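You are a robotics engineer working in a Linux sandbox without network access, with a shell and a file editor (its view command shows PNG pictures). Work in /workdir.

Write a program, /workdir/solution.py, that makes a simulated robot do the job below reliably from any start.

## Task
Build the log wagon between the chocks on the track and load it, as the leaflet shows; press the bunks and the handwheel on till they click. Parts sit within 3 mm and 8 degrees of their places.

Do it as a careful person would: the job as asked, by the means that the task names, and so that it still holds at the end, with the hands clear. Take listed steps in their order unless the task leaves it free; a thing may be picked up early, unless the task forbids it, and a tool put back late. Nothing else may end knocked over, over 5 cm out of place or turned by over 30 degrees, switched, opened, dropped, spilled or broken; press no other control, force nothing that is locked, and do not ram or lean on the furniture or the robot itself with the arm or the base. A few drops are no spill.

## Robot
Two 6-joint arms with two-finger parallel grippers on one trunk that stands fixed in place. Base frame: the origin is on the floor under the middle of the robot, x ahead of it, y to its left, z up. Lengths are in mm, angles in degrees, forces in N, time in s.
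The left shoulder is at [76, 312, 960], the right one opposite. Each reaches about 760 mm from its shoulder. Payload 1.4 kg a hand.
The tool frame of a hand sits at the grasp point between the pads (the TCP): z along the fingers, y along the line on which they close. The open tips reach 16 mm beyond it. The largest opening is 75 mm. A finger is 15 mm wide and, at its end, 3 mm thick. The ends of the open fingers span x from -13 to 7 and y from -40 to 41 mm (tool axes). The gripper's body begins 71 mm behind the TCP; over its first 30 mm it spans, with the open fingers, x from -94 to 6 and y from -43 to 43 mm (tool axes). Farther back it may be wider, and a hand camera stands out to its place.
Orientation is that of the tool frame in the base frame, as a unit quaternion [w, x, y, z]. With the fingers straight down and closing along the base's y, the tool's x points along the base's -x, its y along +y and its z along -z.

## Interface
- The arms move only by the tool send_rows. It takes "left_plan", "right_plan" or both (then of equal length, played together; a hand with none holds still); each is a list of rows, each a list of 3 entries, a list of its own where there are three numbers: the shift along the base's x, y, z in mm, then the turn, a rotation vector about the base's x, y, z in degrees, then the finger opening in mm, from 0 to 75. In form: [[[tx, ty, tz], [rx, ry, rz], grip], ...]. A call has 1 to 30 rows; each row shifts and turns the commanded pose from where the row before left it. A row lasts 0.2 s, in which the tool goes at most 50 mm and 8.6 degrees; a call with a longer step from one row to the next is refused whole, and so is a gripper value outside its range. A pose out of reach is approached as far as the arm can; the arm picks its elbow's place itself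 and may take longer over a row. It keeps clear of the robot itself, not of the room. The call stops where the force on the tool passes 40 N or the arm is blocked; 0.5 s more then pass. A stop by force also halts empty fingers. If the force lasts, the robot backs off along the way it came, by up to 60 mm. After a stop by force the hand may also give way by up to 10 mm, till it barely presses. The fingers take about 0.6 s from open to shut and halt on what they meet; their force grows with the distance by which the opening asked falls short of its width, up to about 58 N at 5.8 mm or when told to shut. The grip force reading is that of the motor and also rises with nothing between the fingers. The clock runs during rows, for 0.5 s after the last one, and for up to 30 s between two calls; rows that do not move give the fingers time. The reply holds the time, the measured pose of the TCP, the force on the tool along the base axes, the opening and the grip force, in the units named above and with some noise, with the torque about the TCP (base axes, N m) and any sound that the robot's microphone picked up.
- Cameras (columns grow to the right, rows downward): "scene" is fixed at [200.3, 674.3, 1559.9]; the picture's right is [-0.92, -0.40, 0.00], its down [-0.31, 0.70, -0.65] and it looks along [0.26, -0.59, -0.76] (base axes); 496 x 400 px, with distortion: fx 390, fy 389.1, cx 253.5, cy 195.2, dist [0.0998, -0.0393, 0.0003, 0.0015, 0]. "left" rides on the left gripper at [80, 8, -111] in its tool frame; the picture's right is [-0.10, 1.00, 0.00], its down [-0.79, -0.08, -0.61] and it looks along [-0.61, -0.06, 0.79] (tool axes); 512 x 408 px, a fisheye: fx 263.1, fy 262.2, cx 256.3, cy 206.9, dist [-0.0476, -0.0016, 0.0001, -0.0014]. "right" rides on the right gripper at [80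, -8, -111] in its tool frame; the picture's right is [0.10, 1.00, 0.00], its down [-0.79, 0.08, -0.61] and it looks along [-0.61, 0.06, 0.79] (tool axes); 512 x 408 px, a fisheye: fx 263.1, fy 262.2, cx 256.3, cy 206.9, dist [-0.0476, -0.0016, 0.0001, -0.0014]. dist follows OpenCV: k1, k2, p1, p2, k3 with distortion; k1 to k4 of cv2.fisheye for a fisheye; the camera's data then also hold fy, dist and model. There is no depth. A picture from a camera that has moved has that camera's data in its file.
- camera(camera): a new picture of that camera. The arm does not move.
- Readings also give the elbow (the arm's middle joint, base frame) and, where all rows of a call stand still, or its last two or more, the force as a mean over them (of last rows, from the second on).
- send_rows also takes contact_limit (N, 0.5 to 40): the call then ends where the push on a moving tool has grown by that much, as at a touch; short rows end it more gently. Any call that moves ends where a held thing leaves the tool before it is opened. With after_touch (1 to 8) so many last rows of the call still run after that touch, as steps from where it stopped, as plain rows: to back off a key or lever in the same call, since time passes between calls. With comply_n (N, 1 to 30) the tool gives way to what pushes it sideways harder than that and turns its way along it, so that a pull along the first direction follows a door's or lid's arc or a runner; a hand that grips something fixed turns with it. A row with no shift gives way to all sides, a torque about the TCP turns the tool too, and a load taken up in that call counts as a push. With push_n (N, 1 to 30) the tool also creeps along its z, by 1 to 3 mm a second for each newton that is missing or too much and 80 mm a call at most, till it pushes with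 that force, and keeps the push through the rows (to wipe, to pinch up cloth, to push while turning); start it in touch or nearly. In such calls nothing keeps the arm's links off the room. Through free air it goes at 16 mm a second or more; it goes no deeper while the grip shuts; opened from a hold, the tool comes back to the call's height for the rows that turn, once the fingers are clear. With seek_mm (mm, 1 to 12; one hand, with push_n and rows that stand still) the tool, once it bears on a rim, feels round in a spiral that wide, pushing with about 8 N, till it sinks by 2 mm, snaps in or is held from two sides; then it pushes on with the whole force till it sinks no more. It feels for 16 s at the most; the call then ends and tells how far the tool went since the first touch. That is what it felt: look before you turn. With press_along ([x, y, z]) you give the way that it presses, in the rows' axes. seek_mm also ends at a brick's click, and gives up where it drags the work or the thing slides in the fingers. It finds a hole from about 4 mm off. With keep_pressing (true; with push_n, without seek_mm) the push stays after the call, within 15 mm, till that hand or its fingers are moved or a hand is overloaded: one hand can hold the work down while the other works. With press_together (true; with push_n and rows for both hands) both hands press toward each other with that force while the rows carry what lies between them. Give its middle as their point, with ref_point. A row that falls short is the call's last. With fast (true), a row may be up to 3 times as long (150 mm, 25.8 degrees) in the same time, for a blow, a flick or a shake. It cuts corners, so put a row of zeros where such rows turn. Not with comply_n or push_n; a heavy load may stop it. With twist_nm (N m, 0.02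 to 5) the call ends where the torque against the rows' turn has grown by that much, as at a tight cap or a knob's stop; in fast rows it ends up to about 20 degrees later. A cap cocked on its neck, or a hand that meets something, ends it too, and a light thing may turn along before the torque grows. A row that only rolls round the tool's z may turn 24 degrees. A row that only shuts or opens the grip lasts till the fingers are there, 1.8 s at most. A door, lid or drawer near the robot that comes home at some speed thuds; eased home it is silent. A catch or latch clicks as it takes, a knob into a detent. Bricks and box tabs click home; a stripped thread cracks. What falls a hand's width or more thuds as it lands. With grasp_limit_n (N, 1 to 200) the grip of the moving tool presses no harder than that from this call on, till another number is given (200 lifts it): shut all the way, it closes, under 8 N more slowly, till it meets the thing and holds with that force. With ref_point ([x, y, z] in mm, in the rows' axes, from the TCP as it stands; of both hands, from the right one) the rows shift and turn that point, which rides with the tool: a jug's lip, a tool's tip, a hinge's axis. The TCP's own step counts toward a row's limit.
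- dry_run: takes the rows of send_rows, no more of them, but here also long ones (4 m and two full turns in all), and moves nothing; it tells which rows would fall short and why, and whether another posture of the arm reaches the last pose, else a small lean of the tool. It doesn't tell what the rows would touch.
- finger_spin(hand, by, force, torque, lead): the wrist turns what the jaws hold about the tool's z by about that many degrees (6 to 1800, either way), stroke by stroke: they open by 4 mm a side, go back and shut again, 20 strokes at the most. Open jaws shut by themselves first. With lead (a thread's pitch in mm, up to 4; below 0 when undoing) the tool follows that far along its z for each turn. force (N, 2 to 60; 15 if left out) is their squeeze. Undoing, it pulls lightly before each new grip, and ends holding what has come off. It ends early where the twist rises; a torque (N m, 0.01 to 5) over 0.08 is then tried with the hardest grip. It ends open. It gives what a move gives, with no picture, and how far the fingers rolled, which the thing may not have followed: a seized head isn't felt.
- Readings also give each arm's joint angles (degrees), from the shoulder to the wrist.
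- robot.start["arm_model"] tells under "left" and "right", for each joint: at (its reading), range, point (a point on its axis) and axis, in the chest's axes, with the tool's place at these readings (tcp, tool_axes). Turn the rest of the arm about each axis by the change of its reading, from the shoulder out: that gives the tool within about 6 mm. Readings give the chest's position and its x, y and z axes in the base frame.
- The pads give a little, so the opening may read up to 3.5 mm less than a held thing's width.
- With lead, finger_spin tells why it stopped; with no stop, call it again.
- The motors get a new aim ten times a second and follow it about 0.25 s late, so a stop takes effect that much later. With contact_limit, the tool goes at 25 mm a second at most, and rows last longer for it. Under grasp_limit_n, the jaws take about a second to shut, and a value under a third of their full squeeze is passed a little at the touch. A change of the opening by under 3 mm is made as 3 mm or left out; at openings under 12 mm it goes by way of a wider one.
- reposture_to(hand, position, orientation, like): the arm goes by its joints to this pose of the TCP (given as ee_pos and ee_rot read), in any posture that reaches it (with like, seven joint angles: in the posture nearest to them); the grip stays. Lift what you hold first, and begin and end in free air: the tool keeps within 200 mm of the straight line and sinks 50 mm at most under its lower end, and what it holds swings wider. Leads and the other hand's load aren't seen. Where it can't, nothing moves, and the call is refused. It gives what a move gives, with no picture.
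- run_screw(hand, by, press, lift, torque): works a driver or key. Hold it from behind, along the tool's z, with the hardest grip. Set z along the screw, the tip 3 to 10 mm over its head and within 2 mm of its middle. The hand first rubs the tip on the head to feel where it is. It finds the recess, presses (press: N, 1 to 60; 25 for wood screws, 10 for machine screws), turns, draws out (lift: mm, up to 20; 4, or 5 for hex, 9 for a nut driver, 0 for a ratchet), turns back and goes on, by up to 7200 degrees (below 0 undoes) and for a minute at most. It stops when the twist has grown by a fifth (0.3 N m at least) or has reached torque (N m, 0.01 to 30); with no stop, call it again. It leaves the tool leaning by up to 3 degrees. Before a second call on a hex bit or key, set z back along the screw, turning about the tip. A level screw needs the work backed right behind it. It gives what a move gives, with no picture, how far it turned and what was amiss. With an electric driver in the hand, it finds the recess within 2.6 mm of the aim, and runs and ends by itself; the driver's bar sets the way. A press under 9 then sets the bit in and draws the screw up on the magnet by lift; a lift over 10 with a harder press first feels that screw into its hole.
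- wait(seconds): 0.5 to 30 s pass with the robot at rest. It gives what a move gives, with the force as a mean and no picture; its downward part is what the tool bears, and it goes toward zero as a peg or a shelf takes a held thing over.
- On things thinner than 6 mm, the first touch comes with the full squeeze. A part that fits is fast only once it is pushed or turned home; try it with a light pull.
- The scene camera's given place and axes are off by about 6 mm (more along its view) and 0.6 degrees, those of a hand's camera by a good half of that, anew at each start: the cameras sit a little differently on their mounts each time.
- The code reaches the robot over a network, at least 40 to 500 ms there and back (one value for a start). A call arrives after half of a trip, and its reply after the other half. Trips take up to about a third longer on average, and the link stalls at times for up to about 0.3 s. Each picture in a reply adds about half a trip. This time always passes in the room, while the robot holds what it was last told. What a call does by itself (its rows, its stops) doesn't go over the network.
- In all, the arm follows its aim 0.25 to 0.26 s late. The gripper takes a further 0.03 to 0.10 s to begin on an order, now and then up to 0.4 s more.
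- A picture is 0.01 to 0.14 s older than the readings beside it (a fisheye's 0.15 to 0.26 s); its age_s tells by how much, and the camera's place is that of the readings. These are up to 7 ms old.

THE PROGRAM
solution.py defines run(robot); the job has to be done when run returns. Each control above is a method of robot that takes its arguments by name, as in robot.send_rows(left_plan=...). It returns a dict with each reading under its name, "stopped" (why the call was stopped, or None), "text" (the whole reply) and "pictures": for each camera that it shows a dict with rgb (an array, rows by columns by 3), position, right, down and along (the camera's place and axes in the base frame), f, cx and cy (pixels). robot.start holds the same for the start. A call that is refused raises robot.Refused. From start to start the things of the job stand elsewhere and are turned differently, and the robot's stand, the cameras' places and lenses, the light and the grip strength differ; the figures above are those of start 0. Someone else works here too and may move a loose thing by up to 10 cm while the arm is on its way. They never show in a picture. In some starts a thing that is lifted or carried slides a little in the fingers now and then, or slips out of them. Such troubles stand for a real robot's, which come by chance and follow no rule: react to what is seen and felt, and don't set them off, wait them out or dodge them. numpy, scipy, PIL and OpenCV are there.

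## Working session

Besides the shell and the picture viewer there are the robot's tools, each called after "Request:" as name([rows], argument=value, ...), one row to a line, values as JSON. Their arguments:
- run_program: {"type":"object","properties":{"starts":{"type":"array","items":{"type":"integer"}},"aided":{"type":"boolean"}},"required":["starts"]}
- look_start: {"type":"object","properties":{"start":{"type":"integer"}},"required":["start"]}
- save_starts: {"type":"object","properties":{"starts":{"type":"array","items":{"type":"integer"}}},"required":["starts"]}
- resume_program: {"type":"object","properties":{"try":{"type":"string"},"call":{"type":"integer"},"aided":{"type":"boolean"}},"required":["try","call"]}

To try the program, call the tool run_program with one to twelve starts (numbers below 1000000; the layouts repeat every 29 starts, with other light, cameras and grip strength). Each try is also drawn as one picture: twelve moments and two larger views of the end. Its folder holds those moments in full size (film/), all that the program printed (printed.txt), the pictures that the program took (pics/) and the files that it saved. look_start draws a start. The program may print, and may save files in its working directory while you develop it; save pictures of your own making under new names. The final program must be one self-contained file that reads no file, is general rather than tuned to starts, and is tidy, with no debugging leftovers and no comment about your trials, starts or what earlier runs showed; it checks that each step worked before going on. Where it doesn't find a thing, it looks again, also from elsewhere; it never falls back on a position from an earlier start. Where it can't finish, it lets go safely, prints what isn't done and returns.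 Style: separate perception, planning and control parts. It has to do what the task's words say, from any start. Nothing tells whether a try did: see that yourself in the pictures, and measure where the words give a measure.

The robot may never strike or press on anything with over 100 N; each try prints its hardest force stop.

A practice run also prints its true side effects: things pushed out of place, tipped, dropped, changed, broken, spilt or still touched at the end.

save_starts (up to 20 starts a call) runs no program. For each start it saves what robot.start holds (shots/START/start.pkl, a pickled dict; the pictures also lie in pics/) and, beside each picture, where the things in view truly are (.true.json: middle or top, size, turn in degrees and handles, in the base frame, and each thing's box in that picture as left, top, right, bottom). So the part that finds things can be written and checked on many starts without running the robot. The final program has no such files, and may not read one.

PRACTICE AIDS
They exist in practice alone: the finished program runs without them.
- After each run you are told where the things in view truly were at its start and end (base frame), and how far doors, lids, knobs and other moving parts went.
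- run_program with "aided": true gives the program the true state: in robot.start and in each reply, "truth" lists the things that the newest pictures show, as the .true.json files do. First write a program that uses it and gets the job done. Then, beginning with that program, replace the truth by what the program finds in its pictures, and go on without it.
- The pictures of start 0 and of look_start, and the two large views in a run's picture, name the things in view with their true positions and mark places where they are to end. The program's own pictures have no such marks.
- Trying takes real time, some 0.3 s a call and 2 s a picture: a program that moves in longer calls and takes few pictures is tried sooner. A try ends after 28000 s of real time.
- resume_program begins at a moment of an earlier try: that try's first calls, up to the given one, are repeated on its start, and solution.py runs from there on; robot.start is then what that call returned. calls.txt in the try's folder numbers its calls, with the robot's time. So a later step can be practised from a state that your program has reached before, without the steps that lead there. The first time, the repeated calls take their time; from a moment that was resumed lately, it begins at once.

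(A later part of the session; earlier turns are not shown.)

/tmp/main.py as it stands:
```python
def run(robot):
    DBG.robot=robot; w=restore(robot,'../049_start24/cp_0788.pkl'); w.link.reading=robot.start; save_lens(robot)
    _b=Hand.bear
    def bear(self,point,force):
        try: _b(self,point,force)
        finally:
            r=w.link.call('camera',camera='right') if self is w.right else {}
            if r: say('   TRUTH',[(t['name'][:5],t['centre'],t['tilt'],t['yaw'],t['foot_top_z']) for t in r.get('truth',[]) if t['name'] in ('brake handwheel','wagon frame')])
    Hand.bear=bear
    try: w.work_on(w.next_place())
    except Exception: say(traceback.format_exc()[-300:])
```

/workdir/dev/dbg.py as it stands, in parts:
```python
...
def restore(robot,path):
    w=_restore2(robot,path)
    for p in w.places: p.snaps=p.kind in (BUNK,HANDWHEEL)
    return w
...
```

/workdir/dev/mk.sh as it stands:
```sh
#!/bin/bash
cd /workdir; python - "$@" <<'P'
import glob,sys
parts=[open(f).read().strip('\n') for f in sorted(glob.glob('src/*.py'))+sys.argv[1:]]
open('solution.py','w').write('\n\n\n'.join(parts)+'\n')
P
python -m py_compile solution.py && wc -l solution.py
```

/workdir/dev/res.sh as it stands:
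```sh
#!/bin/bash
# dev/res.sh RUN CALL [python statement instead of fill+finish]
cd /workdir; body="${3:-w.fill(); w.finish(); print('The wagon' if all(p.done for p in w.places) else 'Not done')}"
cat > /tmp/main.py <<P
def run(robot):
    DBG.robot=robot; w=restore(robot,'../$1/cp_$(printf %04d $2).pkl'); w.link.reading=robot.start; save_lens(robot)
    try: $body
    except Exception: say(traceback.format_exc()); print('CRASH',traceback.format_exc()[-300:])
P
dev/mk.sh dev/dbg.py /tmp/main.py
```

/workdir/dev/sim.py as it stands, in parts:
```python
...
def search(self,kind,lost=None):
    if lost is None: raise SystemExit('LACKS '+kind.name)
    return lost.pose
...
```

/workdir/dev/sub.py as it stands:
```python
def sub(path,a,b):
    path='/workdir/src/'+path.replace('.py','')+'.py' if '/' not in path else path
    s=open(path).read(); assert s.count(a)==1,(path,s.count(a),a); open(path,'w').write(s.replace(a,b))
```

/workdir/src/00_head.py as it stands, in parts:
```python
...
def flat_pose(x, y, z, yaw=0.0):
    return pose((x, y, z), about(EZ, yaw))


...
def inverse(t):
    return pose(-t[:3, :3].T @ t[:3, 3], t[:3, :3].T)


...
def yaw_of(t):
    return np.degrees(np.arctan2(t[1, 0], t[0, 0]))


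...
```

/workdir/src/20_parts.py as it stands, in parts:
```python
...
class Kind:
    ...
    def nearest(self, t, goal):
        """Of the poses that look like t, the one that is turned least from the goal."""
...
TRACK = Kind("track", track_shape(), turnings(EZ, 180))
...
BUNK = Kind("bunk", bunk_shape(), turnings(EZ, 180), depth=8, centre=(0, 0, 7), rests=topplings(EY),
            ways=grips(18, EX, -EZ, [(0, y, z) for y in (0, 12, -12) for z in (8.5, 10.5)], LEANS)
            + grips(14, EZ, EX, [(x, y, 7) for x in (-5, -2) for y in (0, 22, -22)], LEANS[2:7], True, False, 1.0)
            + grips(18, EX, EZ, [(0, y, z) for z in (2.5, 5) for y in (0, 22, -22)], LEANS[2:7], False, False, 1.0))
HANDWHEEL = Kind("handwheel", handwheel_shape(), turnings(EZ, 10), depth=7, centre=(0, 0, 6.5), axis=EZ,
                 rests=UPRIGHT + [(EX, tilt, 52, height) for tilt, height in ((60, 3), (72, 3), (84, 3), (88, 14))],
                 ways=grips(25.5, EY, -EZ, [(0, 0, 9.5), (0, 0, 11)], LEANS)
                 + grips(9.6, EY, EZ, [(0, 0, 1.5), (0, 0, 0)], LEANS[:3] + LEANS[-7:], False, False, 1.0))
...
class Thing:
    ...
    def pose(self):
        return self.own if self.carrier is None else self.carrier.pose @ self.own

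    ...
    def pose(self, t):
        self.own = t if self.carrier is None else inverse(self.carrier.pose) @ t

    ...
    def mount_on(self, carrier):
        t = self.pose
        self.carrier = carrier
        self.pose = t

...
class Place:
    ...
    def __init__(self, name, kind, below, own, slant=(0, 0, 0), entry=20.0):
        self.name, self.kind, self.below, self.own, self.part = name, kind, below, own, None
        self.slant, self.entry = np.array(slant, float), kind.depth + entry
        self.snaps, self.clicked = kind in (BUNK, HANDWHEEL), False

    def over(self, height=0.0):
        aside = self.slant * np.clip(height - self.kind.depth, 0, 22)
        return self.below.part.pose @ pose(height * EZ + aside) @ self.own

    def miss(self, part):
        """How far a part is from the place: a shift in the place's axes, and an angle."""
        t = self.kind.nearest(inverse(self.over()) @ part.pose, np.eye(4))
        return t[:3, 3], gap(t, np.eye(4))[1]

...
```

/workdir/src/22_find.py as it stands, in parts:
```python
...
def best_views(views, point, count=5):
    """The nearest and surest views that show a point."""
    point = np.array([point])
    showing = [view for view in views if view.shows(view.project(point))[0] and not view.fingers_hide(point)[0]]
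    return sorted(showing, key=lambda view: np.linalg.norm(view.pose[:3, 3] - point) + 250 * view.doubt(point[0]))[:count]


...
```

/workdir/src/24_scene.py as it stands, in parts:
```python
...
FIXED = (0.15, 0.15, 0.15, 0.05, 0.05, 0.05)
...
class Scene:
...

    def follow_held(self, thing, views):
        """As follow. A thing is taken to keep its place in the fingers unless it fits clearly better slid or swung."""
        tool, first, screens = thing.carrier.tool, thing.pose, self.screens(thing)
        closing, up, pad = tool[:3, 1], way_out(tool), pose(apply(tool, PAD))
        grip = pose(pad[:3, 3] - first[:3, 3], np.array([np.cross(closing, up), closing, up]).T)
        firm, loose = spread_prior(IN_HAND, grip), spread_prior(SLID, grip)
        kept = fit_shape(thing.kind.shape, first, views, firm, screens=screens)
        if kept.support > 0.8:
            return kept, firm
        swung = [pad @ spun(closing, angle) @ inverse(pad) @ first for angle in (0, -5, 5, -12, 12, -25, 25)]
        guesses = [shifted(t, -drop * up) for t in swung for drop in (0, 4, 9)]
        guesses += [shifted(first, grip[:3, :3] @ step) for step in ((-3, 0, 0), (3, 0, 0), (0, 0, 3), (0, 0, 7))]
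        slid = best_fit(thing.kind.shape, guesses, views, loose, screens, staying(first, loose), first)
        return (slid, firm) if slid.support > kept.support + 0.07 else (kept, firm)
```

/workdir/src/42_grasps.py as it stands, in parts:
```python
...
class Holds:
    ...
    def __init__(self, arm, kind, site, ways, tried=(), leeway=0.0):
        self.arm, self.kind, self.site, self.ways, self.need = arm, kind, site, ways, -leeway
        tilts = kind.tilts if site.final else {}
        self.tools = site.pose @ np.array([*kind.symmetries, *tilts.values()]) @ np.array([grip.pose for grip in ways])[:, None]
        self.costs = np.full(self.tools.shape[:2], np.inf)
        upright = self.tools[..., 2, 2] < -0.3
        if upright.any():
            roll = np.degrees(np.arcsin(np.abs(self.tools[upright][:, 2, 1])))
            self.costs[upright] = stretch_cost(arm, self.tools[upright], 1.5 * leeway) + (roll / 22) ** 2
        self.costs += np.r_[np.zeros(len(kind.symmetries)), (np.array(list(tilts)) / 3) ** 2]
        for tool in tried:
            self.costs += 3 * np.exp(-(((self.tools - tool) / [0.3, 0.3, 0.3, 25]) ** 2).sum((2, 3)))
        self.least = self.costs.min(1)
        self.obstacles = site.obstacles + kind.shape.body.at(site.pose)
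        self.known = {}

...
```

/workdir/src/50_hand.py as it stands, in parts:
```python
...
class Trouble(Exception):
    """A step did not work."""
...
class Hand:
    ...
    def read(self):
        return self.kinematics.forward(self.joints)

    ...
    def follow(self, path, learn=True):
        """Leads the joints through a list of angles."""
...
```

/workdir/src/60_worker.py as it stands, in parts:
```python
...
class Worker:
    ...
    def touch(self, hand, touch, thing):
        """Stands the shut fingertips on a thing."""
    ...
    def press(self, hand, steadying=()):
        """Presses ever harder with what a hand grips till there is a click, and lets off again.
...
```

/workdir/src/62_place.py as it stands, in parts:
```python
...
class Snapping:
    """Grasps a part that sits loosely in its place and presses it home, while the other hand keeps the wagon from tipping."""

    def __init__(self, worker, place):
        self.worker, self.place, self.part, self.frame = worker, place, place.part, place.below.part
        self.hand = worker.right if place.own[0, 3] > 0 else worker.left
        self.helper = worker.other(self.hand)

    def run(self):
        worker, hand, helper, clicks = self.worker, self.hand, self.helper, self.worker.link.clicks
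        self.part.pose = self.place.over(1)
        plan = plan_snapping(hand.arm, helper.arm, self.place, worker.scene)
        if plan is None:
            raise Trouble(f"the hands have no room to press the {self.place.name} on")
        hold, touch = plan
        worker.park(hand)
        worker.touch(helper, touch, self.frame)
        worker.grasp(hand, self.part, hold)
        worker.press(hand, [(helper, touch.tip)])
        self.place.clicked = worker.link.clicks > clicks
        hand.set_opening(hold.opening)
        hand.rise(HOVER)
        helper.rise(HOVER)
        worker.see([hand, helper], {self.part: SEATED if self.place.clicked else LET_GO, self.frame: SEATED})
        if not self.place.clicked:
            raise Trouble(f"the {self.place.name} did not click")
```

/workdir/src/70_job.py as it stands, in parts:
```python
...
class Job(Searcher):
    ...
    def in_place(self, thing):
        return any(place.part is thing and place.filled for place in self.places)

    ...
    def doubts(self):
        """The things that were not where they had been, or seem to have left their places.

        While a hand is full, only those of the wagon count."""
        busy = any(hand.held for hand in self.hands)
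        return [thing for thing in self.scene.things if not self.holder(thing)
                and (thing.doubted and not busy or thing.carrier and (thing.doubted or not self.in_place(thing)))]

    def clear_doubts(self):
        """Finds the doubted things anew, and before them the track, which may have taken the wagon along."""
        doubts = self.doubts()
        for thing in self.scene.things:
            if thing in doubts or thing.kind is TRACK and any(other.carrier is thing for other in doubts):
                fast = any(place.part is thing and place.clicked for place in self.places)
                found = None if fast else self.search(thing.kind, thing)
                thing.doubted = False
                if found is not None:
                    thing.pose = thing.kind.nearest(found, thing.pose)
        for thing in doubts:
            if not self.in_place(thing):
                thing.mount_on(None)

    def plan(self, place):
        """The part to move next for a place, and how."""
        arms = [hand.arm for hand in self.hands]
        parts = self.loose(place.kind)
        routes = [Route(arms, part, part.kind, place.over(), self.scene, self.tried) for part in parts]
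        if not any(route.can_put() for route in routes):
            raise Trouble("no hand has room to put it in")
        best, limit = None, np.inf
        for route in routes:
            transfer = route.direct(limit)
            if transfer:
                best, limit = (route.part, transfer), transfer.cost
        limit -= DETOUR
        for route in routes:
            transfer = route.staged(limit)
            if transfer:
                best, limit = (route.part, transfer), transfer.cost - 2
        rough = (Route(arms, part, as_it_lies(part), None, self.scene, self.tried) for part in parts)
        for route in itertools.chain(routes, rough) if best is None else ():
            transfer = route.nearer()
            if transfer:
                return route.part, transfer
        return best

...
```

```bash
cd /workdir && cut -c1-230 runs/056_start24/log.txt | grep -v "(track)"
```

```text
[788 0s] == checkpoint 0788 call 788
[788 1s] PLAN snapping ('cost 0.0 0.6', [0.55, 0.34, -0.76], [0.26, -0.22, -0.94], [602.0, 201.0, 830.0]) 0.5s
[792 1s]   look 792 left share 0.98 innov [ 0.61  1.    0.05 -0.37 -0.17 -0.05] doubt 0.30
[792 1s]       frame 0.74/360 own moved [-0.13  0.04 -0.24  0.03 -0.05  0.11] at [603.79 149.6  774.37]
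[794 1s]   look 794 left share 0.97 innov [-0.46 -1.32  0.14 -0.25  0.13 -0.06] doubt 0.26
[794 1s]       frame 0.75/369 own moved [-0.16  0.16 -0.03  0.02 -0.06 -0.  ] at [603.89 149.7  774.35]
[804 1s]      glide left left -0.6 off [ 0.1  -2.08] F [-0.9  0.6  5.8] 10 calls
[807 2s]   look 807 right share 0.91 innov [-1.35  0.35 -0.05  0.09 -0.19  0.33] doubt 0.39
[807 2s]       handwheel 0.62/144 own moved [ 0.42 -0.69 -0.41 -0.42 -0.14 -0.  ] at [579.71  50.76 838.95]
[810 2s]   look 810 right share 0.90 innov [ 1.17 -0.32  0.54  0.07 -0.18 -0.18] doubt 0.29
[810 2s]       handwheel 0.58/140 own moved [ 0.15  0.12  0.01 -0.21 -0.12 -0.  ] at [579.83  50.73 838.97]
[813 2s]      glide right left -0.2 off [ 0.01 -0.71] F [-3.4 -2.6  0.3] 3 calls
[815 2s]    bear left 7 clicks 2 F [-6.4  0.8 10.8] tip [603.71 199.82 827.76] strain [ 0.   0.6  0.4  1.5  2.7 -0.4]
[816 2s]    bear right 6 clicks 2 F [ 1.8  1.6 10.1] tip [578.57  49.12 844.49] strain [ 0.   0.7  0.4  3.8  0.1 -0.1]
[817 2s]    TRUTH [('wagon', [586.0, 150.0, 810.0], 0, -89.0, [775.0, 846.0]), ('brake', [562.0, 51.0, 846.0], 1, -134.0, [839.0, 852.0])]
[818 2s]    bear left 10 clicks 2 F [-0.9  1.1 17. ] tip [603.95 200.95 826.77] strain [ 0.   1.   0.6  2.2  4.1 -0.5]
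[819 2s]    bear right 12 clicks 2 F [-3.7 -2.  12.5] tip [577.43  47.79 842.91] strain [ 0.   1.3  0.9  7.5  0.2 -0.2]
[820 2s]    TRUTH [('wagon', [586.0, 150.0, 810.0], 0, -90.0, [775.0, 846.0]), ('brake', [561.0, 51.0, 846.0], 0, -134.0, [839.0, 852.0])]
[821 2s]    bear left 14 clicks 2 F [-1.1  0.5 19.5] tip [603.24 200.97 825.15] strain [ 0.   1.3  0.8  3.   5.6 -0.7]
[822 2s]    bear right 18 clicks 2 F [-2.8 -1.1 18. ] tip [576.42  46.3  840.11] strain [ 0.   2.   1.3 11.   0.3 -0.2]
[823 2s]    TRUTH [('wagon', [586.0, 149.0, 810.0], 0, -90.0, [774.0, 846.0]), ('brake', [561.0, 51.0, 846.0], 0, -134.0, [839.0, 852.0])]
[824 2s]    bear left 17 clicks 2 F [-1.4  0.1 21.9] tip [601.57 201.03 824.08] strain [ 0.   1.7  1.   3.7  7.1 -0.9]
[825 2s]    >> send_rows {} None right joints allow a turn about the tool's z of: [110.0, -120.0] / heard: snap
[825 2s]    bear right 24 clicks 3 F [ 1.3  1.7 23.8] tip [574.27  44.56 835.13] strain [ 0.   2.7  1.7 14.4  0.4 -0.3]
[826 2s]    TRUTH [('wagon', [587.0, 149.0, 810.0], 0, -90.0, [774.0, 846.0]), ('brake', [561.0, 51.0, 845.0], 0, -133.0, [838.0, 851.0])]
[827 2s]    bear right 0 clicks 3 F [-2.2 -0.9  2.6] tip [580.1   48.82 845.93] strain [0. 0. 0. 0. 0. 0.]
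[828 2s]    TRUTH [('wagon', [587.0, 149.0, 810.0], 0, -90.0, [775.0, 846.0]), ('brake', [561.0, 51.0, 845.0], 0, -133.0, [838.0, 851.0])]
[829 2s]    bear left 0 clicks 3 F [3.1 0.9 7.1] tip [605.26 199.41 829.14] strain [0. 0. 0. 0. 0. 0.]
[834 3s]   look 833 right share 0.91 innov [-0.68  1.09 -1.41 -0.03  0.11  0.23] doubt 0.30
[834 3s]   look 834 left share 0.98 innov [ 0.36  1.96 -0.42  0.24 -0.02  0.23] doubt 0.26
[834 3s]       handwheel 0.67/144 0.00/0 own moved [-0.22 -0.53 -0.17 -0.34  0.04 -0.  ] at [578.47  50.09 838.43]
[834 3s]       frame 0.77/470 0.78/366 own moved [ 0.86  1.48  0.15 -0.08  0.34 -1.46] at [605.38 149.02 774.51]
[834 3s]    run SNAPPED handwheel [ 0.58 -0.97  0.43] 1.0
```

```bash
cd /workdir && cat > /tmp/e1.py <<'P'
exec(open('/workdir/dev/sub.py').read())
sub('62_place','''        worker.press(hand, [(helper, touch.tip)])
        self.place.clicked = worker.link.clicks > clicks
''','''        try:
            worker.press(hand, [(helper, touch.tip)])
        finally:
            self.place.clicked = worker.link.clicks > clicks
        self.place.presses += 1
''')
sub('62_place','''        if not self.place.clicked:
            raise Trouble(f"the {self.place.name} did not click")''','''        self.place.clicked |= self.place.presses >= 3 and self.place.miss(self.part)[0][2] < 0.7
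        if not self.place.clicked:
            raise Trouble(f"the {self.place.name} did not click")''')
sub('62_place','''    """Grasps a part that sits loosely in its place and presses it home, while the other hand keeps the wagon from tipping."""''',
'''    """Grasps a part that sits loosely in its place and presses it home, while the other hand keeps the wagon from tipping.

    One that shows to be right down after three full presses is home, though its click was not heard."""''')
sub('20_parts','self.snaps, self.clicked = kind in (BUNK, HANDWHEEL), False','self.snaps, self.clicked, self.presses = kind in (BUNK, HANDWHEEL), False, 0')
P
python3 /tmp/e1.py; sed -i "s/for p in w.places: p.snaps=p.kind in (BUNK,HANDWHEEL)/for p in w.places: p.snaps=p.kind in (BUNK,HANDWHEEL); p.presses=getattr(p,'presses',0)/" dev/dbg.py; dev/res.sh 049_start24 878
```

```text
3133 solution.py
```

Request:
resume_program(try="049_start24", call=878)

```text
start 24: the program ran to its end; ended at 2309 s after 482 calls; force stops 0; side effects: none; picture: runs/057_start24/film.png
truly, at the start (base frame, mm): wheelset middle [417.0, -25.0, 764.0], turned -129.0 degrees; wheelset middle [447.0, -132.0, 768.0], turned -86.0 degrees; wagon frame middle [526.0, 453.0, 785.0], turned 0.0 degrees; knuckle coupler middle [557.0, 365.0, 756.0], turned -90.0 degrees; knuckle coupler middle [776.0, 391.0, 748.0], turned -51.0 degrees; stake middle [403.0, 366.0, 783.0], turned -90.0 degrees; stake middle [440.0, 365.0, 783.0], turned -90.0 degrees; stake middle [477.0, 365.0, 783.0], turned -90.0 degrees; stake middle [514.0, 365.0, 783.0], turned -90.0 degrees; log middle [644.0, -132.0, 765.0], turned -86.0 degrees; log middle [588.0, -136.0, 765.0], turned -86.0 degrees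; log middle [532.0, -140.0, 765.0], turned -86.0 degrees; log bunk middle [451.0, -186.0, 757.0], turned -86.0 degrees; log bunk middle [454.0, -234.0, 757.0], turned -86.0 degrees; brake handwheel middle [702.0, 370.0, 748.0], turned -144.0 degrees; wheel and log board middle [530.0, -140.0, 748.0], turned -86.0 degrees
truly, at the end (base frame, mm): wheelset middle [570.0, 160.0, 784.0], turned -93.0 degrees; wheelset middle [564.0, 56.0, 784.0], turned -93.0 degrees; wagon frame middle [583.0, 149.0, 809.0], turned -91.0 degrees; knuckle coupler middle [585.0, 274.0, 789.0], turned 89.0 degrees; knuckle coupler middle [581.0, 23.0, 814.0], turned -91.0 degrees; stake middle [403.0, 366.0, 783.0], turned -90.0 degrees; stake middle [440.0, 365.0, 783.0], turned -178.0 degrees; stake middle [477.0, 365.0, 783.0], turned -90.0 degrees; stake middle [514.0, 365.0, 783.0], turned -90.0 degrees; log middle [643.0, -143.0, 765.0], turned -88.0 degrees; log middle [587.0, -145.0, 765.0], turned -88.0 degrees; log middle [531.0, -148.0, 765.0], turned -88.0 degrees; log bunk middle [583.0, 99.0, 827.0], turned -91.0 degrees; log bunk middle [584.0, 202.0, 817.0], turned 89.0 degrees; brake handwheel middle [556.0, 55.0, 854.0], turned 42.0 degrees; chocked track middle [567.0, 108.0, 758.0], turned -93.0 degrees
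CRASH  grip in ways])[:, None]
                 ~~~~~~~~~~~~~~~~~~
```

```bash
cd /workdir && grep -E "RESULT|SNAPPED|RAKED|PRINT|search|FIND|PLAN|refine|bear" runs/057_start24/log.txt | cut -c1-200 | head -80
```

```text
[885 1s] FIND track 1 3 views -> [] 1
[885 3s]      refine track [585.57 107.12 742.  ] s0.34 p0.41 up 1.00 3 1.9s
[885 4s]      refine track [588.26 189.2  742.  ] s0.20 p0.26 up 1.00 3 0.2s
[885 4s] FIND track 1 3 views -> [] 4
[891 5s]      refine track [581.95 113.21 742.  ] s0.23 p0.34 up 1.00 3 0.2s
[891 5s]      refine track [589.46 191.22 742.  ] s0.26 p0.27 up 1.00 3 0.2s
[891 6s]      refine track [583.06  59.33 742.  ] s0.25 p0.26 up 1.00 3 0.2s
[891 7s] FIND track 1 3 views -> [] 9
[899 10s]      refine track [585.49 107.25 742.  ] s0.36 p0.44 up 1.00 5 2.2s
[899 10s]      refine track [589.55 191.12 742.  ] s0.26 p0.25 up 1.00 5 0.2s
[899 10s]      refine track [582.17  41.13 742.  ] s0.24 p0.29 up 1.00 5 0.2s
[899 12s] FIND track 1 7 views -> [] 9
[909 15s]      refine track [585.48 107.22 742.  ] s0.35 p0.46 up 1.00 5 2.1s
[909 16s]      refine track [589.4  191.19 742.  ] s0.27 p0.27 up 1.00 5 0.2s
[909 16s]      refine track [581.28  25.39 742.  ] s0.23 p0.34 up 1.00 5 0.2s
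[909 16s]      refine track [592.09 244.84 742.  ] s0.22 p0.13 up 1.00 5 0.2s
[909 17s] FIND track 1 12 views -> [] 9
[925 20s]      refine track [585.67 107.26 742.  ] s0.37 p0.44 up 1.00 3 1.4s
[925 20s]      refine track [589.65 191.1  742.  ] s0.28 p0.25 up 1.00 3 0.2s
[925 20s]      refine track [582.5   39.62 742.  ] s0.28 p0.21 up 1.00 4 0.2s
[925 21s]      refine track [788.52  96.43 742.  ] s0.30 p0.25 up 1.00 5 0.1s
[925 21s] FIND track 1 8 views -> [] 9
[933 24s]      refine track [585.59 107.24 742.  ] s0.35 p0.41 up 1.00 5 1.7s
[933 25s]      refine track [588.42 167.79 742.  ] s0.22 p0.28 up 1.00 5 0.2s
[933 25s]      refine track [582.49  39.99 742.  ] s0.25 p0.24 up 1.00 5 0.2s
[933 26s] FIND track 1 12 views -> [] 9
[949 29s]      refine track [585.51 107.28 742.  ] s0.35 p0.42 up 1.00 5 1.6s
[949 30s]      refine track [589.56 191.18 742.  ] s0.26 p0.26 up 1.00 5 0.2s
[949 30s]      refine track [581.6   26.67 742.  ] s0.20 p0.28 up 1.00 5 0.1s
[949 30s]      refine track [591.94 247.3  742.  ] s0.21 p0.20 up 1.00 5 0.2s
[949 30s]      refine track [788.41  95.87 742.  ] s0.27 p0.22 up 1.00 5 0.1s
[949 30s] FIND track 1 16 views -> [] 9
[961 33s] FIND track 1 6 views -> [] 9
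[969 36s] FIND track 1 10 views -> [] 9
[983 40s] FIND track 1 16 views -> [] 9
[1000 43s]      refine track [581.67  27.06 742.  ] s0.30 p0.25 up 1.00 5 0.2s
[1000 44s] FIND track 1 8 views -> [] 9
[1008 46s]      refine track [582.08  39.05 742.  ] s0.31 p0.24 up 1.00 5 0.2s
[1008 46s] FIND track 1 12 views -> [] 9
[1024 50s]      refine track [ 580.28 -112.43  742.  ] s0.27 p0.24 up 1.00 5 0.2s
[1024 50s]      refine track [582.26  38.92 742.  ] s0.33 p0.24 up 1.00 5 0.2s
[1024 50s] FIND track 1 16 views -> [] 9
[1041 53s]      refine track [585.57 107.23 742.  ] s0.33 p0.39 up 1.00 5 1.0s
[1041 53s]      refine track [582.42  39.91 742.  ] s0.27 p0.20 up 1.00 5 0.2s
[1041 55s] FIND track 1 8 views -> [] 9
[1049 56s]      refine track [585.84 112.92 742.  ] s0.23 p0.40 up 1.00 5 0.2s
[1049 57s]      refine track [582.43  40.09 742.  ] s0.26 p0.23 up 1.00 5 0.2s
[1049 58s]      refine track [537.15 109.67 742.  ] s0.21 p0.22 up 1.00 5 0.2s
[1049 58s] FIND track 1 12 views -> [] 9
[1065 61s]      refine track [581.8   27.39 742.  ] s0.22 p0.27 up 1.00 5 0.2s
[1065 62s] FIND track 1 16 views -> [] 9
[1065 62s]    search None
[1071 67s]    search [585.17 107.65 774.34]
[1077 68s]    search [458.07 364.21 751.92]
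[1077 68s] PLAN frame [585.12 107.75 809.84] left cost 13.5 take [-0.04 -0.91 -0.42] 30 put [ 0.03 -0.91 -0.42] 22 stage None 0.2s
[1081 69s] PRINT frame: the frame is not where it was
[1088 72s]      refine frame [584.66 107.49 809.84] s0.59 p0.70 up 1.00 3 3.3s
[1088 72s] FIND frame 1 3 views -> [array([584.66, 107.49, 809.84])] 0
[1088 72s]    search [584.71 107.38 774.34]
[1088 73s] PLAN frame [584.66 107.49 809.84] right cost 12.8 take [ 0.05  0.86 -0.5 ] 30 put [ 0.    0.87 -0.5 ] 26 stage [427.9  139.98 742.  ] 0.5s
[1114 77s] PLAN frame [426.54 139.8  776.31] left cost 8.3 take [ 0.   -0.77 -0.64] 30 put [ 0.05 -0.77 -0.64] 22 stage None 0.1s
[1166 94s] PRINT frame: the frame is not where it was
[1174 95s] FIND track 1 3 views -> [] 1
[1174 96s]      refine track [588.4  163.38 742.  ] s0.28 p0.24 up 1.00 3 0.2s
[1174 96s] FIND track 1 3 views -> [] 4
[1180 98s]      refine track [585.68 107.31 742.  ] s0.38 p0.38 up 1.00 3 1.0s
[1180 98s]      refine track [582.59  42.46 742.  ] s0.25 p0.27 up 1.00 3 0.2s
[1180 99s]      refine track [589.66 191.47 742.  ] s0.27 p0.22 up 1.00 3 0.2s
[1180 100s] FIND track 1 3 views -> [] 9
[1188 103s]      refine track [585.75 107.38 742.  ] s0.39 p0.42 up 1.00 5 2.2s
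[1188 103s]      refine track [582.51  42.17 742.  ] s0.26 p0.33 up 1.00 5 0.2s
[1188 103s]      refine track [588.46 191.83 742.  ] s0.24 p0.25 up 1.00 5 0.3s
[1188 105s] FIND track 1 7 views -> [] 9
[1198 107s]      refine track [585.69 107.28 742.  ] s0.36 p0.39 up 1.00 5 1.1s
[1198 108s]      refine track [582.35  40.53 742.  ] s0.24 p0.35 up 1.00 5 0.2s
[1198 108s]      refine track [587.25 191.88 742.  ] s0.22 p0.22 up 1.00 5 0.2s
[1198 109s] FIND track 1 12 views -> [] 9
[1214 111s]      refine track [586.09 112.38 742.  ] s0.31 p0.38 up 1.00 3 0.2s
[1214 111s]      refine track [582.65  39.52 742.  ] s0.30 p0.25 up 1.00 3 0.2s
[1214 112s]      refine track [589.85 191.47 742.  ] s0.29 p0.18 up 1.00 3 0.2s
```

```bash
cd /workdir && tail -30 runs/057_start24/log.txt | cut -c1-160 | grep -E "File|Error" | tail -5; cat > /tmp/e1.py <<'P'
exec(open('/workdir/dev/sub.py').read())
s=open('src/70_job.py').read()
i=s.index('    def clear_doubts(self):'); j=s.index('    def plan(self, place):')
s=s[:i]+'''    def clear_doubts(self):
        for thing in self.doubts():
            place = next((place for place in self.places if place.part is thing), None)
            found = None if place and place.clicked else self.search(thing.kind, thing)
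            thing.doubted = False
            if found is not None:
                thing.pose = thing.kind.nearest(found, thing.pose)
                if place and place.below.kind is TRACK and not place.filled:
                    self.scene.take_along(place)
            if not self.in_place(thing):
                thing.mount_on(None)

'''+s[j:]
open('src/70_job.py','w').write(s)
sub('24_scene','''    def follow_held(self, thing, views):''','''    def take_along(self, place):
        """Moves the landmark under a place along with the part that has left it, if the views bear that out."""
        landmark, part, kept = place.below.part, place.part, place.part.pose
        along = part.kind.nearest(kept, place.over()) @ inverse(place.own)
        guess = flat_pose(*along[:2, 3], landmark.pose[2, 3], yaw_of(along))
        landmark.pose = self.follow(landmark, best_views(self.views, part.centre), FIXED, [guess])[0].pose
        part.pose = kept

    def follow_held(self, thing, views):''')
sub('42_grasps','''        self.tools = site.pose @ np.array([*kind.symmetries, *tilts.values()]) @ np.array([grip.pose for grip in ways])[:, None]
''','''        stances = site.pose @ np.array([*kind.symmetries, *tilts.values()])
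        self.tools = stances @ np.reshape([grip.pose for grip in ways], (-1, 1, 4, 4))
''')
P
python3 /tmp/e1.py; cat src/15_fit.py | sed -n 60,158p; dev/res.sh 049_start24 878
```

```text
  File "solution.py", line 1832, in __init__
  File "solution.py", line 1836, in holds
  File "solution.py", line 1735, in __init__
ValueError: matmul: Input operand 1 has a mismatch in its core dimension 0, with gufunc signature (n?,k),(k,m?)->(n?,m?) (size 0 is different from 4)
ValueError: matmul: Input operand 1 has a mismatch in its core dimension 0, with gufunc signature (n?,k),(k,m?)->(n?,m?) (size 0 is different from 4)
    local = np.kron(np.eye(2), about_pose[:3, :3].T) @ lever
    return local.T @ np.diag(weights) @ local


class Fit:
    """A fitted pose, with the share of the shape's lines that the pictures bear out."""

    def __init__(self, t, support=0.0, count=0, information=np.zeros((6, 6))):
        self.pose, self.support, self.count, self.information, self.merit = t, support, count, information, support


def edge_terms(shape, t, view, reach, screens):
    """For each visible line: how it moves with the shape, how far off its edge lies, and how clear that is."""
    points, pixels, normals = visible_lines(shape, t, view, screens)
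    if not len(points):
        return np.zeros((0, 6)), np.zeros(0), np.zeros(0)
    jac = pixel_jacobian(view, points, pixels, normals, t[:3, 3])
    if not isinstance(shape, Fingers) and np.ptp(shape.hull, axis=0).max() < 160:
        # The size of a small thing in a picture is too unsure to tell how far it is.
        sight = unit(points.mean(0) - view.pose[:3, 3])
        jac -= np.outer(jac[:, :3] @ sight, np.r_[sight, np.cross(points.mean(0) - t[:3, 3], sight)])
    return jac, *nearest_edges(view, pixels, normals, reach)


def support(jac, offset, clear, step):
    return (clear * np.exp(-((offset - jac @ step) / 0.8) ** 2)).sum() / (len(offset) + 5)


def robust_step(jac, offset, clear, reach, prior, pull):
    """The step that brings the lines onto their edges, the information gained, and the lines' support."""
    step = np.zeros(len(prior))
    for width in (reach, 0.5 * reach, 0.3 * reach):
        weight = clear / (1 + ((offset - jac @ step) / width) ** 2) ** 2
        information = jac.T @ (jac * weight[:, None])
        step = np.linalg.solve(information + prior, jac.T @ (weight * offset) + pull)
    return step, information, support(jac, offset, clear, step)


def fit_shape(shape, t, views, prior, reaches=(5, 4, 3, 2, 1.5, 1.5), screens=Solids(), anchor=None):
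    """Moves the shape onto the edges of the views, held by the prior at the anchor (or where it began)."""
    anchor = t if anchor is None else anchor
    result = Fit(t)
    for reach in reaches:
        jac, offset, clear = map(np.concatenate, zip(*(edge_terms(shape, t, view, reach, screens) for view in views)))
        if len(offset) < 8:
            return Fit(t)
        step, information, share = robust_step(jac, offset, clear, reach, prior, prior @ difference(anchor, t))
        t = nudged(t, step)
        result = Fit(t, share, len(offset), information)
    return result


def best_fit(shape, guesses, views, prior, screens, merit, anchor=None):
    """The fit of most merit that starts from one of the guesses."""
    fits = sorted((fit_shape(shape, guess, views[:3], prior, (5, 4, 3, 2), screens, anchor) for guess in guesses), key=merit)
    return max((fit_shape(shape, fit.pose, views, prior, (3, 2, 1.5), screens, anchor) for fit in fits[-3:]), key=merit)


def adjust(priors, views, screens, reaches=(5, 4, 3, 2, 1.5, 1.5)):
    """Moves things and cameras together until the things' lines lie on the pictures' edges.

    priors tells for each thing how firmly it is held to its place on its carrier, which may be a view or
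    another of the things. Gives each thing's Fit; the views get their new poses and covariances."""
    nodes = [*views, *priors]
    part = {node: slice(6 * k, 6 * k + 6) for k, node in enumerate(nodes)}
    prior = linalg.block_diag(*(np.linalg.inv(view.covariance) for view in views), *priors.values())
    anchors = {view: view.pose for view in views} | {thing: thing.own for thing in priors}

    def motion(node, point):
        """How the unknowns move what rides with a node, as a nudge about a point."""
        matrix = np.zeros((6, len(prior)))
        while node is not None:
            if node in part:
                matrix[:, part[node]] = np.eye(6)
                matrix[:3, part[node]][:, 3:] = np.cross(point - node.pose[:3, 3], np.eye(3))
            node = getattr(node, "carrier", None)
        return matrix

    for reach in reaches:
        terms = {}
        for thing, view in itertools.product(priors, views):
            t = thing.pose
            jac, offset, clear = edge_terms(thing.kind.shape, t, view, reach, screens[thing])
            terms[thing, view] = jac @ (motion(thing, t[:3, 3]) - motion(view, t[:3, 3])), offset, clear
        pull = np.concatenate([difference(node.pose @ inverse(getattr(node, "own", node.pose)) @ anchors[node], node.pose)
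                               for node in nodes])
        step, information, _ = robust_step(*map(np.concatenate, zip(*terms.values())), reach, prior, prior @ pull)
        for node in nodes:
            node.pose = nudged(node.pose, step[part[node]])
    covariance = np.linalg.inv(information + prior)
    for view in views:
        own = np.linalg.inv(view.covariance)
        view.covariance = combined(own, np.linalg.inv(covariance[part[view], part[view]]) - own)
    fits = {}
    for thing in priors:
        shown = [terms[thing, view] for view in views]
        fits[thing] = Fit(thing.pose, support(*map(np.concatenate, zip(*shown)), step), sum(len(term[1]) for term in shown))
        fits[thing].each = [(round(support(*term, step), 2), len(term[1])) for term in shown]
    return fits
3140 solution.py
```

Request:
resume_program(try="049_start24", call=878)

```text
start 24: the program ran to its end; ended at 2053 s after 457 calls; force stops 0; side effects: none; picture: runs/058_start24/film.png
truly, at the start (base frame, mm): wheelset middle [417.0, -25.0, 764.0], turned -129.0 degrees; wheelset middle [447.0, -132.0, 768.0], turned -86.0 degrees; wagon frame middle [526.0, 453.0, 785.0], turned 0.0 degrees; knuckle coupler middle [557.0, 365.0, 756.0], turned -90.0 degrees; knuckle coupler middle [776.0, 391.0, 748.0], turned -51.0 degrees; stake middle [403.0, 366.0, 783.0], turned -90.0 degrees; stake middle [440.0, 365.0, 783.0], turned -90.0 degrees; stake middle [477.0, 365.0, 783.0], turned -90.0 degrees; stake middle [514.0, 365.0, 783.0], turned -90.0 degrees; log middle [644.0, -132.0, 765.0], turned -86.0 degrees; log middle [588.0, -136.0, 765.0], turned -86.0 degrees; log middle [532.0, -140.0, 765.0], turned -86.0 degrees; log bunk middle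 [451.0, -186.0, 757.0], turned -86.0 degrees; log bunk middle [454.0, -234.0, 757.0], turned -86.0 degrees; brake handwheel middle [702.0, 370.0, 748.0], turned -144.0 degrees; wheel and log board middle [530.0, -140.0, 748.0], turned -86.0 degrees
truly, at the end (base frame, mm): wheelset middle [569.0, 161.0, 784.0], turned -93.0 degrees; wheelset middle [564.0, 57.0, 784.0], turned -93.0 degrees; wagon frame middle [566.0, 109.0, 810.0], turned -93.0 degrees; knuckle coupler middle [572.0, 235.0, 803.0], turned 87.0 degrees; knuckle coupler middle [560.0, -17.0, 803.0], turned -93.0 degrees; stake middle [604.0, 159.0, 850.0], turned -37.0 degrees; stake middle [599.0, 55.0, 850.0], turned 122.0 degrees; stake middle [528.0, 59.0, 850.0], turned -124.0 degrees; stake middle [533.0, 163.0, 850.0], turned -104.0 degrees; log middle [566.0, 108.0, 871.0], turned -92.0 degrees; log middle [551.0, 109.0, 845.0], turned -93.0 degrees; log middle [581.0, 108.0, 845.0], turned 88.0 degrees; log bunk middle [564.0, 57.0, 823.0], turned -93.0 degrees; log bunk middle [569.0, 161.0, 823.0], turned 87.0 degrees; brake handwheel middle [535.0, 12.0, 845.0], turned 40.0 degrees; wagon frame board middle [526.0, 413.0, 752.0], turned -90.0 degrees
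The wagon
```

```bash
cd /workdir && grep -E "RESULT|SNAPPED|RAKED|PRINT|search|FIND|PLAN|bear" runs/058_start24/log.txt | cut -c1-170 | head -50
```

```text
[885 5s]    search [584.97 107.56 774.38]
[891 7s]    search [458.1  364.23 751.67]
[891 7s] PLAN far stake of the right bunk [495.21 363.94 782.5 ] left cost 0.5 take [ 0.43  0.26 -0.87] 24 put [ 0.5   0.06 -0.87] 16 stage None 0.2s
[941 16s]    run RESULT far stake of the right bunk [ 0.05  0.12 -1.66] 0.8
[941 16s] PLAN far stake of the left bunk [532.03 363.83 782.27] left cost 0.1 take [ 0.34 -0.05 -0.94] 24 put [ 0.34  0.04 -0.94] 16 stage None 0.2s
[992 25s]    run RESULT far stake of the left bunk [-0.32  0.1  -0.47] 0.3
[992 26s] PLAN near stake of the right bunk [457.84 364.01 781.67] left cost 1.1 take [ 0.51  0.41 -0.76] 24 put [ 0.59 -0.25 -0.77] 16 stage None 0.1s
[1045 34s]    run RESULT near stake of the right bunk [-0.04 -0.22 -0.56] 0.2
[1045 34s] PLAN near stake of the left bunk [421.32 364.48 781.07] left cost 0.8 take [ 0.14 -0.56 -0.81] 24 put [ 0.53 -0.22 -0.82] 16 stage None 0.1s
[1099 42s]    run RESULT near stake of the left bunk [ 0.24 -0.27 -0.75] 0.3
[1099 45s] PLAN far log [ 550.04 -140.75  765.09] right cost 1.1 take [ 0.13  0.17 -0.98] 46 put [ 0.17  0.   -0.98] 42 stage [403.12  39.18 756.62] 2.5s
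[1126 48s] PLAN far log [402.35  38.63 756.6 ] left cost 0.9 take [ 0.33 -0.   -0.94] 46 put [ 0.3  -0.36 -0.88] 38 stage None 0.3s
[1180 58s]    run RESULT far log [ 0.    0.18 -0.05] 0.6
[1180 63s] PLAN near log [ 606.07 -136.75  764.93] right cost 5.4 take [ 0.24  0.36 -0.9 ] 46 put [ 0.62  0.31 -0.72] 38 stage None 4.7s
[1228 72s]    run RESULT near log [ 0.04  1.   -0.06] 0.2
[1228 82s] PLAN top log [ 661.43 -133.1   765.65] right cost 4.4 take [ 0.25  0.51 -0.82] 46 put [ 0.5   0.   -0.87] 42 stage [403.12  39.18 756.62] 9.8s
[1256 87s] PLAN top log [402.51  36.5  756.6 ] left cost 1.9 take [-0. -0. -1.] 46 put [ 0.34 -0.02 -0.94] 38 stage None 0.8s
[1321 98s]    run RESULT top log [ 0.51  2.41 -0.66] 0.5
[1335 102s] PRINT The wagon
```

```bash
cd /workdir && ls && ls dev src && wc -l src/* && ls runs | tail -20 && df -h /workdir | tail -1 && cat dev/mk.sh dev/simall.sh dev/simsum.sh && cat /tmp/cps.txt | head -30
```

```text
__pycache__
dev
pics
runs
shots
solution.py
src
start0
v
dev:
cam0.py
cols.py
data.py
dbg.py
ef.sh
evalfind.py
ex1.py
ex10.py
ex11.py
ex12.py
ex13.py
ex14.py
ex15.py
ex2.py
ex3.py
ex4.py
ex5.py
ex6.py
ex7.py
ex8.py
ex9.py
ex_base.py
fitarm.py
gt.py
ident.py
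kin0.py
lg.sh
load.py
m_finger.py
m_frame.py
m_rest.py
meas.py
mk.sh
mont.py
off.py
ov.py
pinch
poses007.pkl
reg.py
reg2.py
res.sh
servosim.py
show.py
sim.py
simall.sh
simsum.sh
sol_040.py
src_bak1
src_bak2
src_bak3
src_bak4
src_bak5
sub.py
surv.py
v7.py

src:
00_head.py
05_solids.py
10_camera.py
12_fingers.py
15_fit.py
16_register.py
20_parts.py
22_find.py
24_scene.py
30_arm.py
40_paths.py
42_grasps.py
43_pushes.py
44_raking.py
50_hand.py
60_worker.py
61_search.py
62_place.py
70_job.py
   101 src/00_head.py
   160 src/05_solids.py
   176 src/10_camera.py
    52 src/12_fingers.py
   158 src/15_fit.py
    57 src/16_register.py
   279 src/20_parts.py
   257 src/22_find.py
   114 src/24_scene.py
   154 src/30_arm.py
   192 src/40_paths.py
   188 src/42_grasps.py
    64 src/43_pushes.py
    63 src/44_raking.py
   233 src/50_hand.py
   211 src/60_worker.py
   133 src/61_search.py
   171 src/62_place.py
   193 src/70_job.py
  2956 total
040_start9
041_start24
042_start24
043_start24
044_start24
045_start2
045_start24
046_start24
047_start24
048_start24
049_start24
050_start24
051_start24
052_start24
053_start24
054_start24
055_start24
056_start24
057_start24
058_start24
/dev/vda        252G   13G   69G  16% /
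#!/bin/bash
cd /workdir; python - "$@" <<'P'
import glob,sys
parts=[open(f).read().strip('\n') for f in sorted(glob.glob('src/*.py'))+sys.argv[1:]]
open('solution.py','w').write('\n\n\n'.join(parts)+'\n')
P
python -m py_compile solution.py && wc -l solution.py
#!/bin/bash
cd /workdir; export OMP_NUM_THREADS=1 OPENBLAS_NUM_THREADS=1
cat ${1:-/tmp/cps.txt} | xargs -P2 -I{} bash -c 'n=$(echo {} | sed -E "s/.*start([0-9]+).*/\1/"); timeout 400 python dev/sim.py {} > /tmp/sim/$n.txt 2>&1'
for f in $(ls /tmp/sim/*.txt | sort -V); do echo "== $(basename $f) $(tail -1 $f | cut -c1-80) stages $(grep -c 'stage \[' $f)"; grep -E "^(!!|PRINT|PLAN drag)" $f | uniq -c | cut -c1-110 | head -6; done
runs/040_start0/cp_0056.pkl
runs/040_start1/cp_0056.pkl
runs/040_start2/cp_0055.pkl
runs/040_start3/cp_0056.pkl
runs/040_start4/cp_0057.pkl
runs/040_start5/cp_0056.pkl
runs/040_start6/cp_0055.pkl
runs/040_start9/cp_0056.pkl
runs/040_start10/cp_0056.pkl
runs/040_start13/cp_0056.pkl
runs/040_start24/cp_0055.pkl
runs/040_start26/cp_0056.pkl
runs/035_start7/cp_survey.pkl
runs/035_start8/cp_survey.pkl
runs/035_start11/cp_survey.pkl
runs/035_start14/cp_survey.pkl
runs/035_start22/cp_survey.pkl
runs/035_start23/cp_survey.pkl
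runs/035_start28/cp_survey.pkl
```

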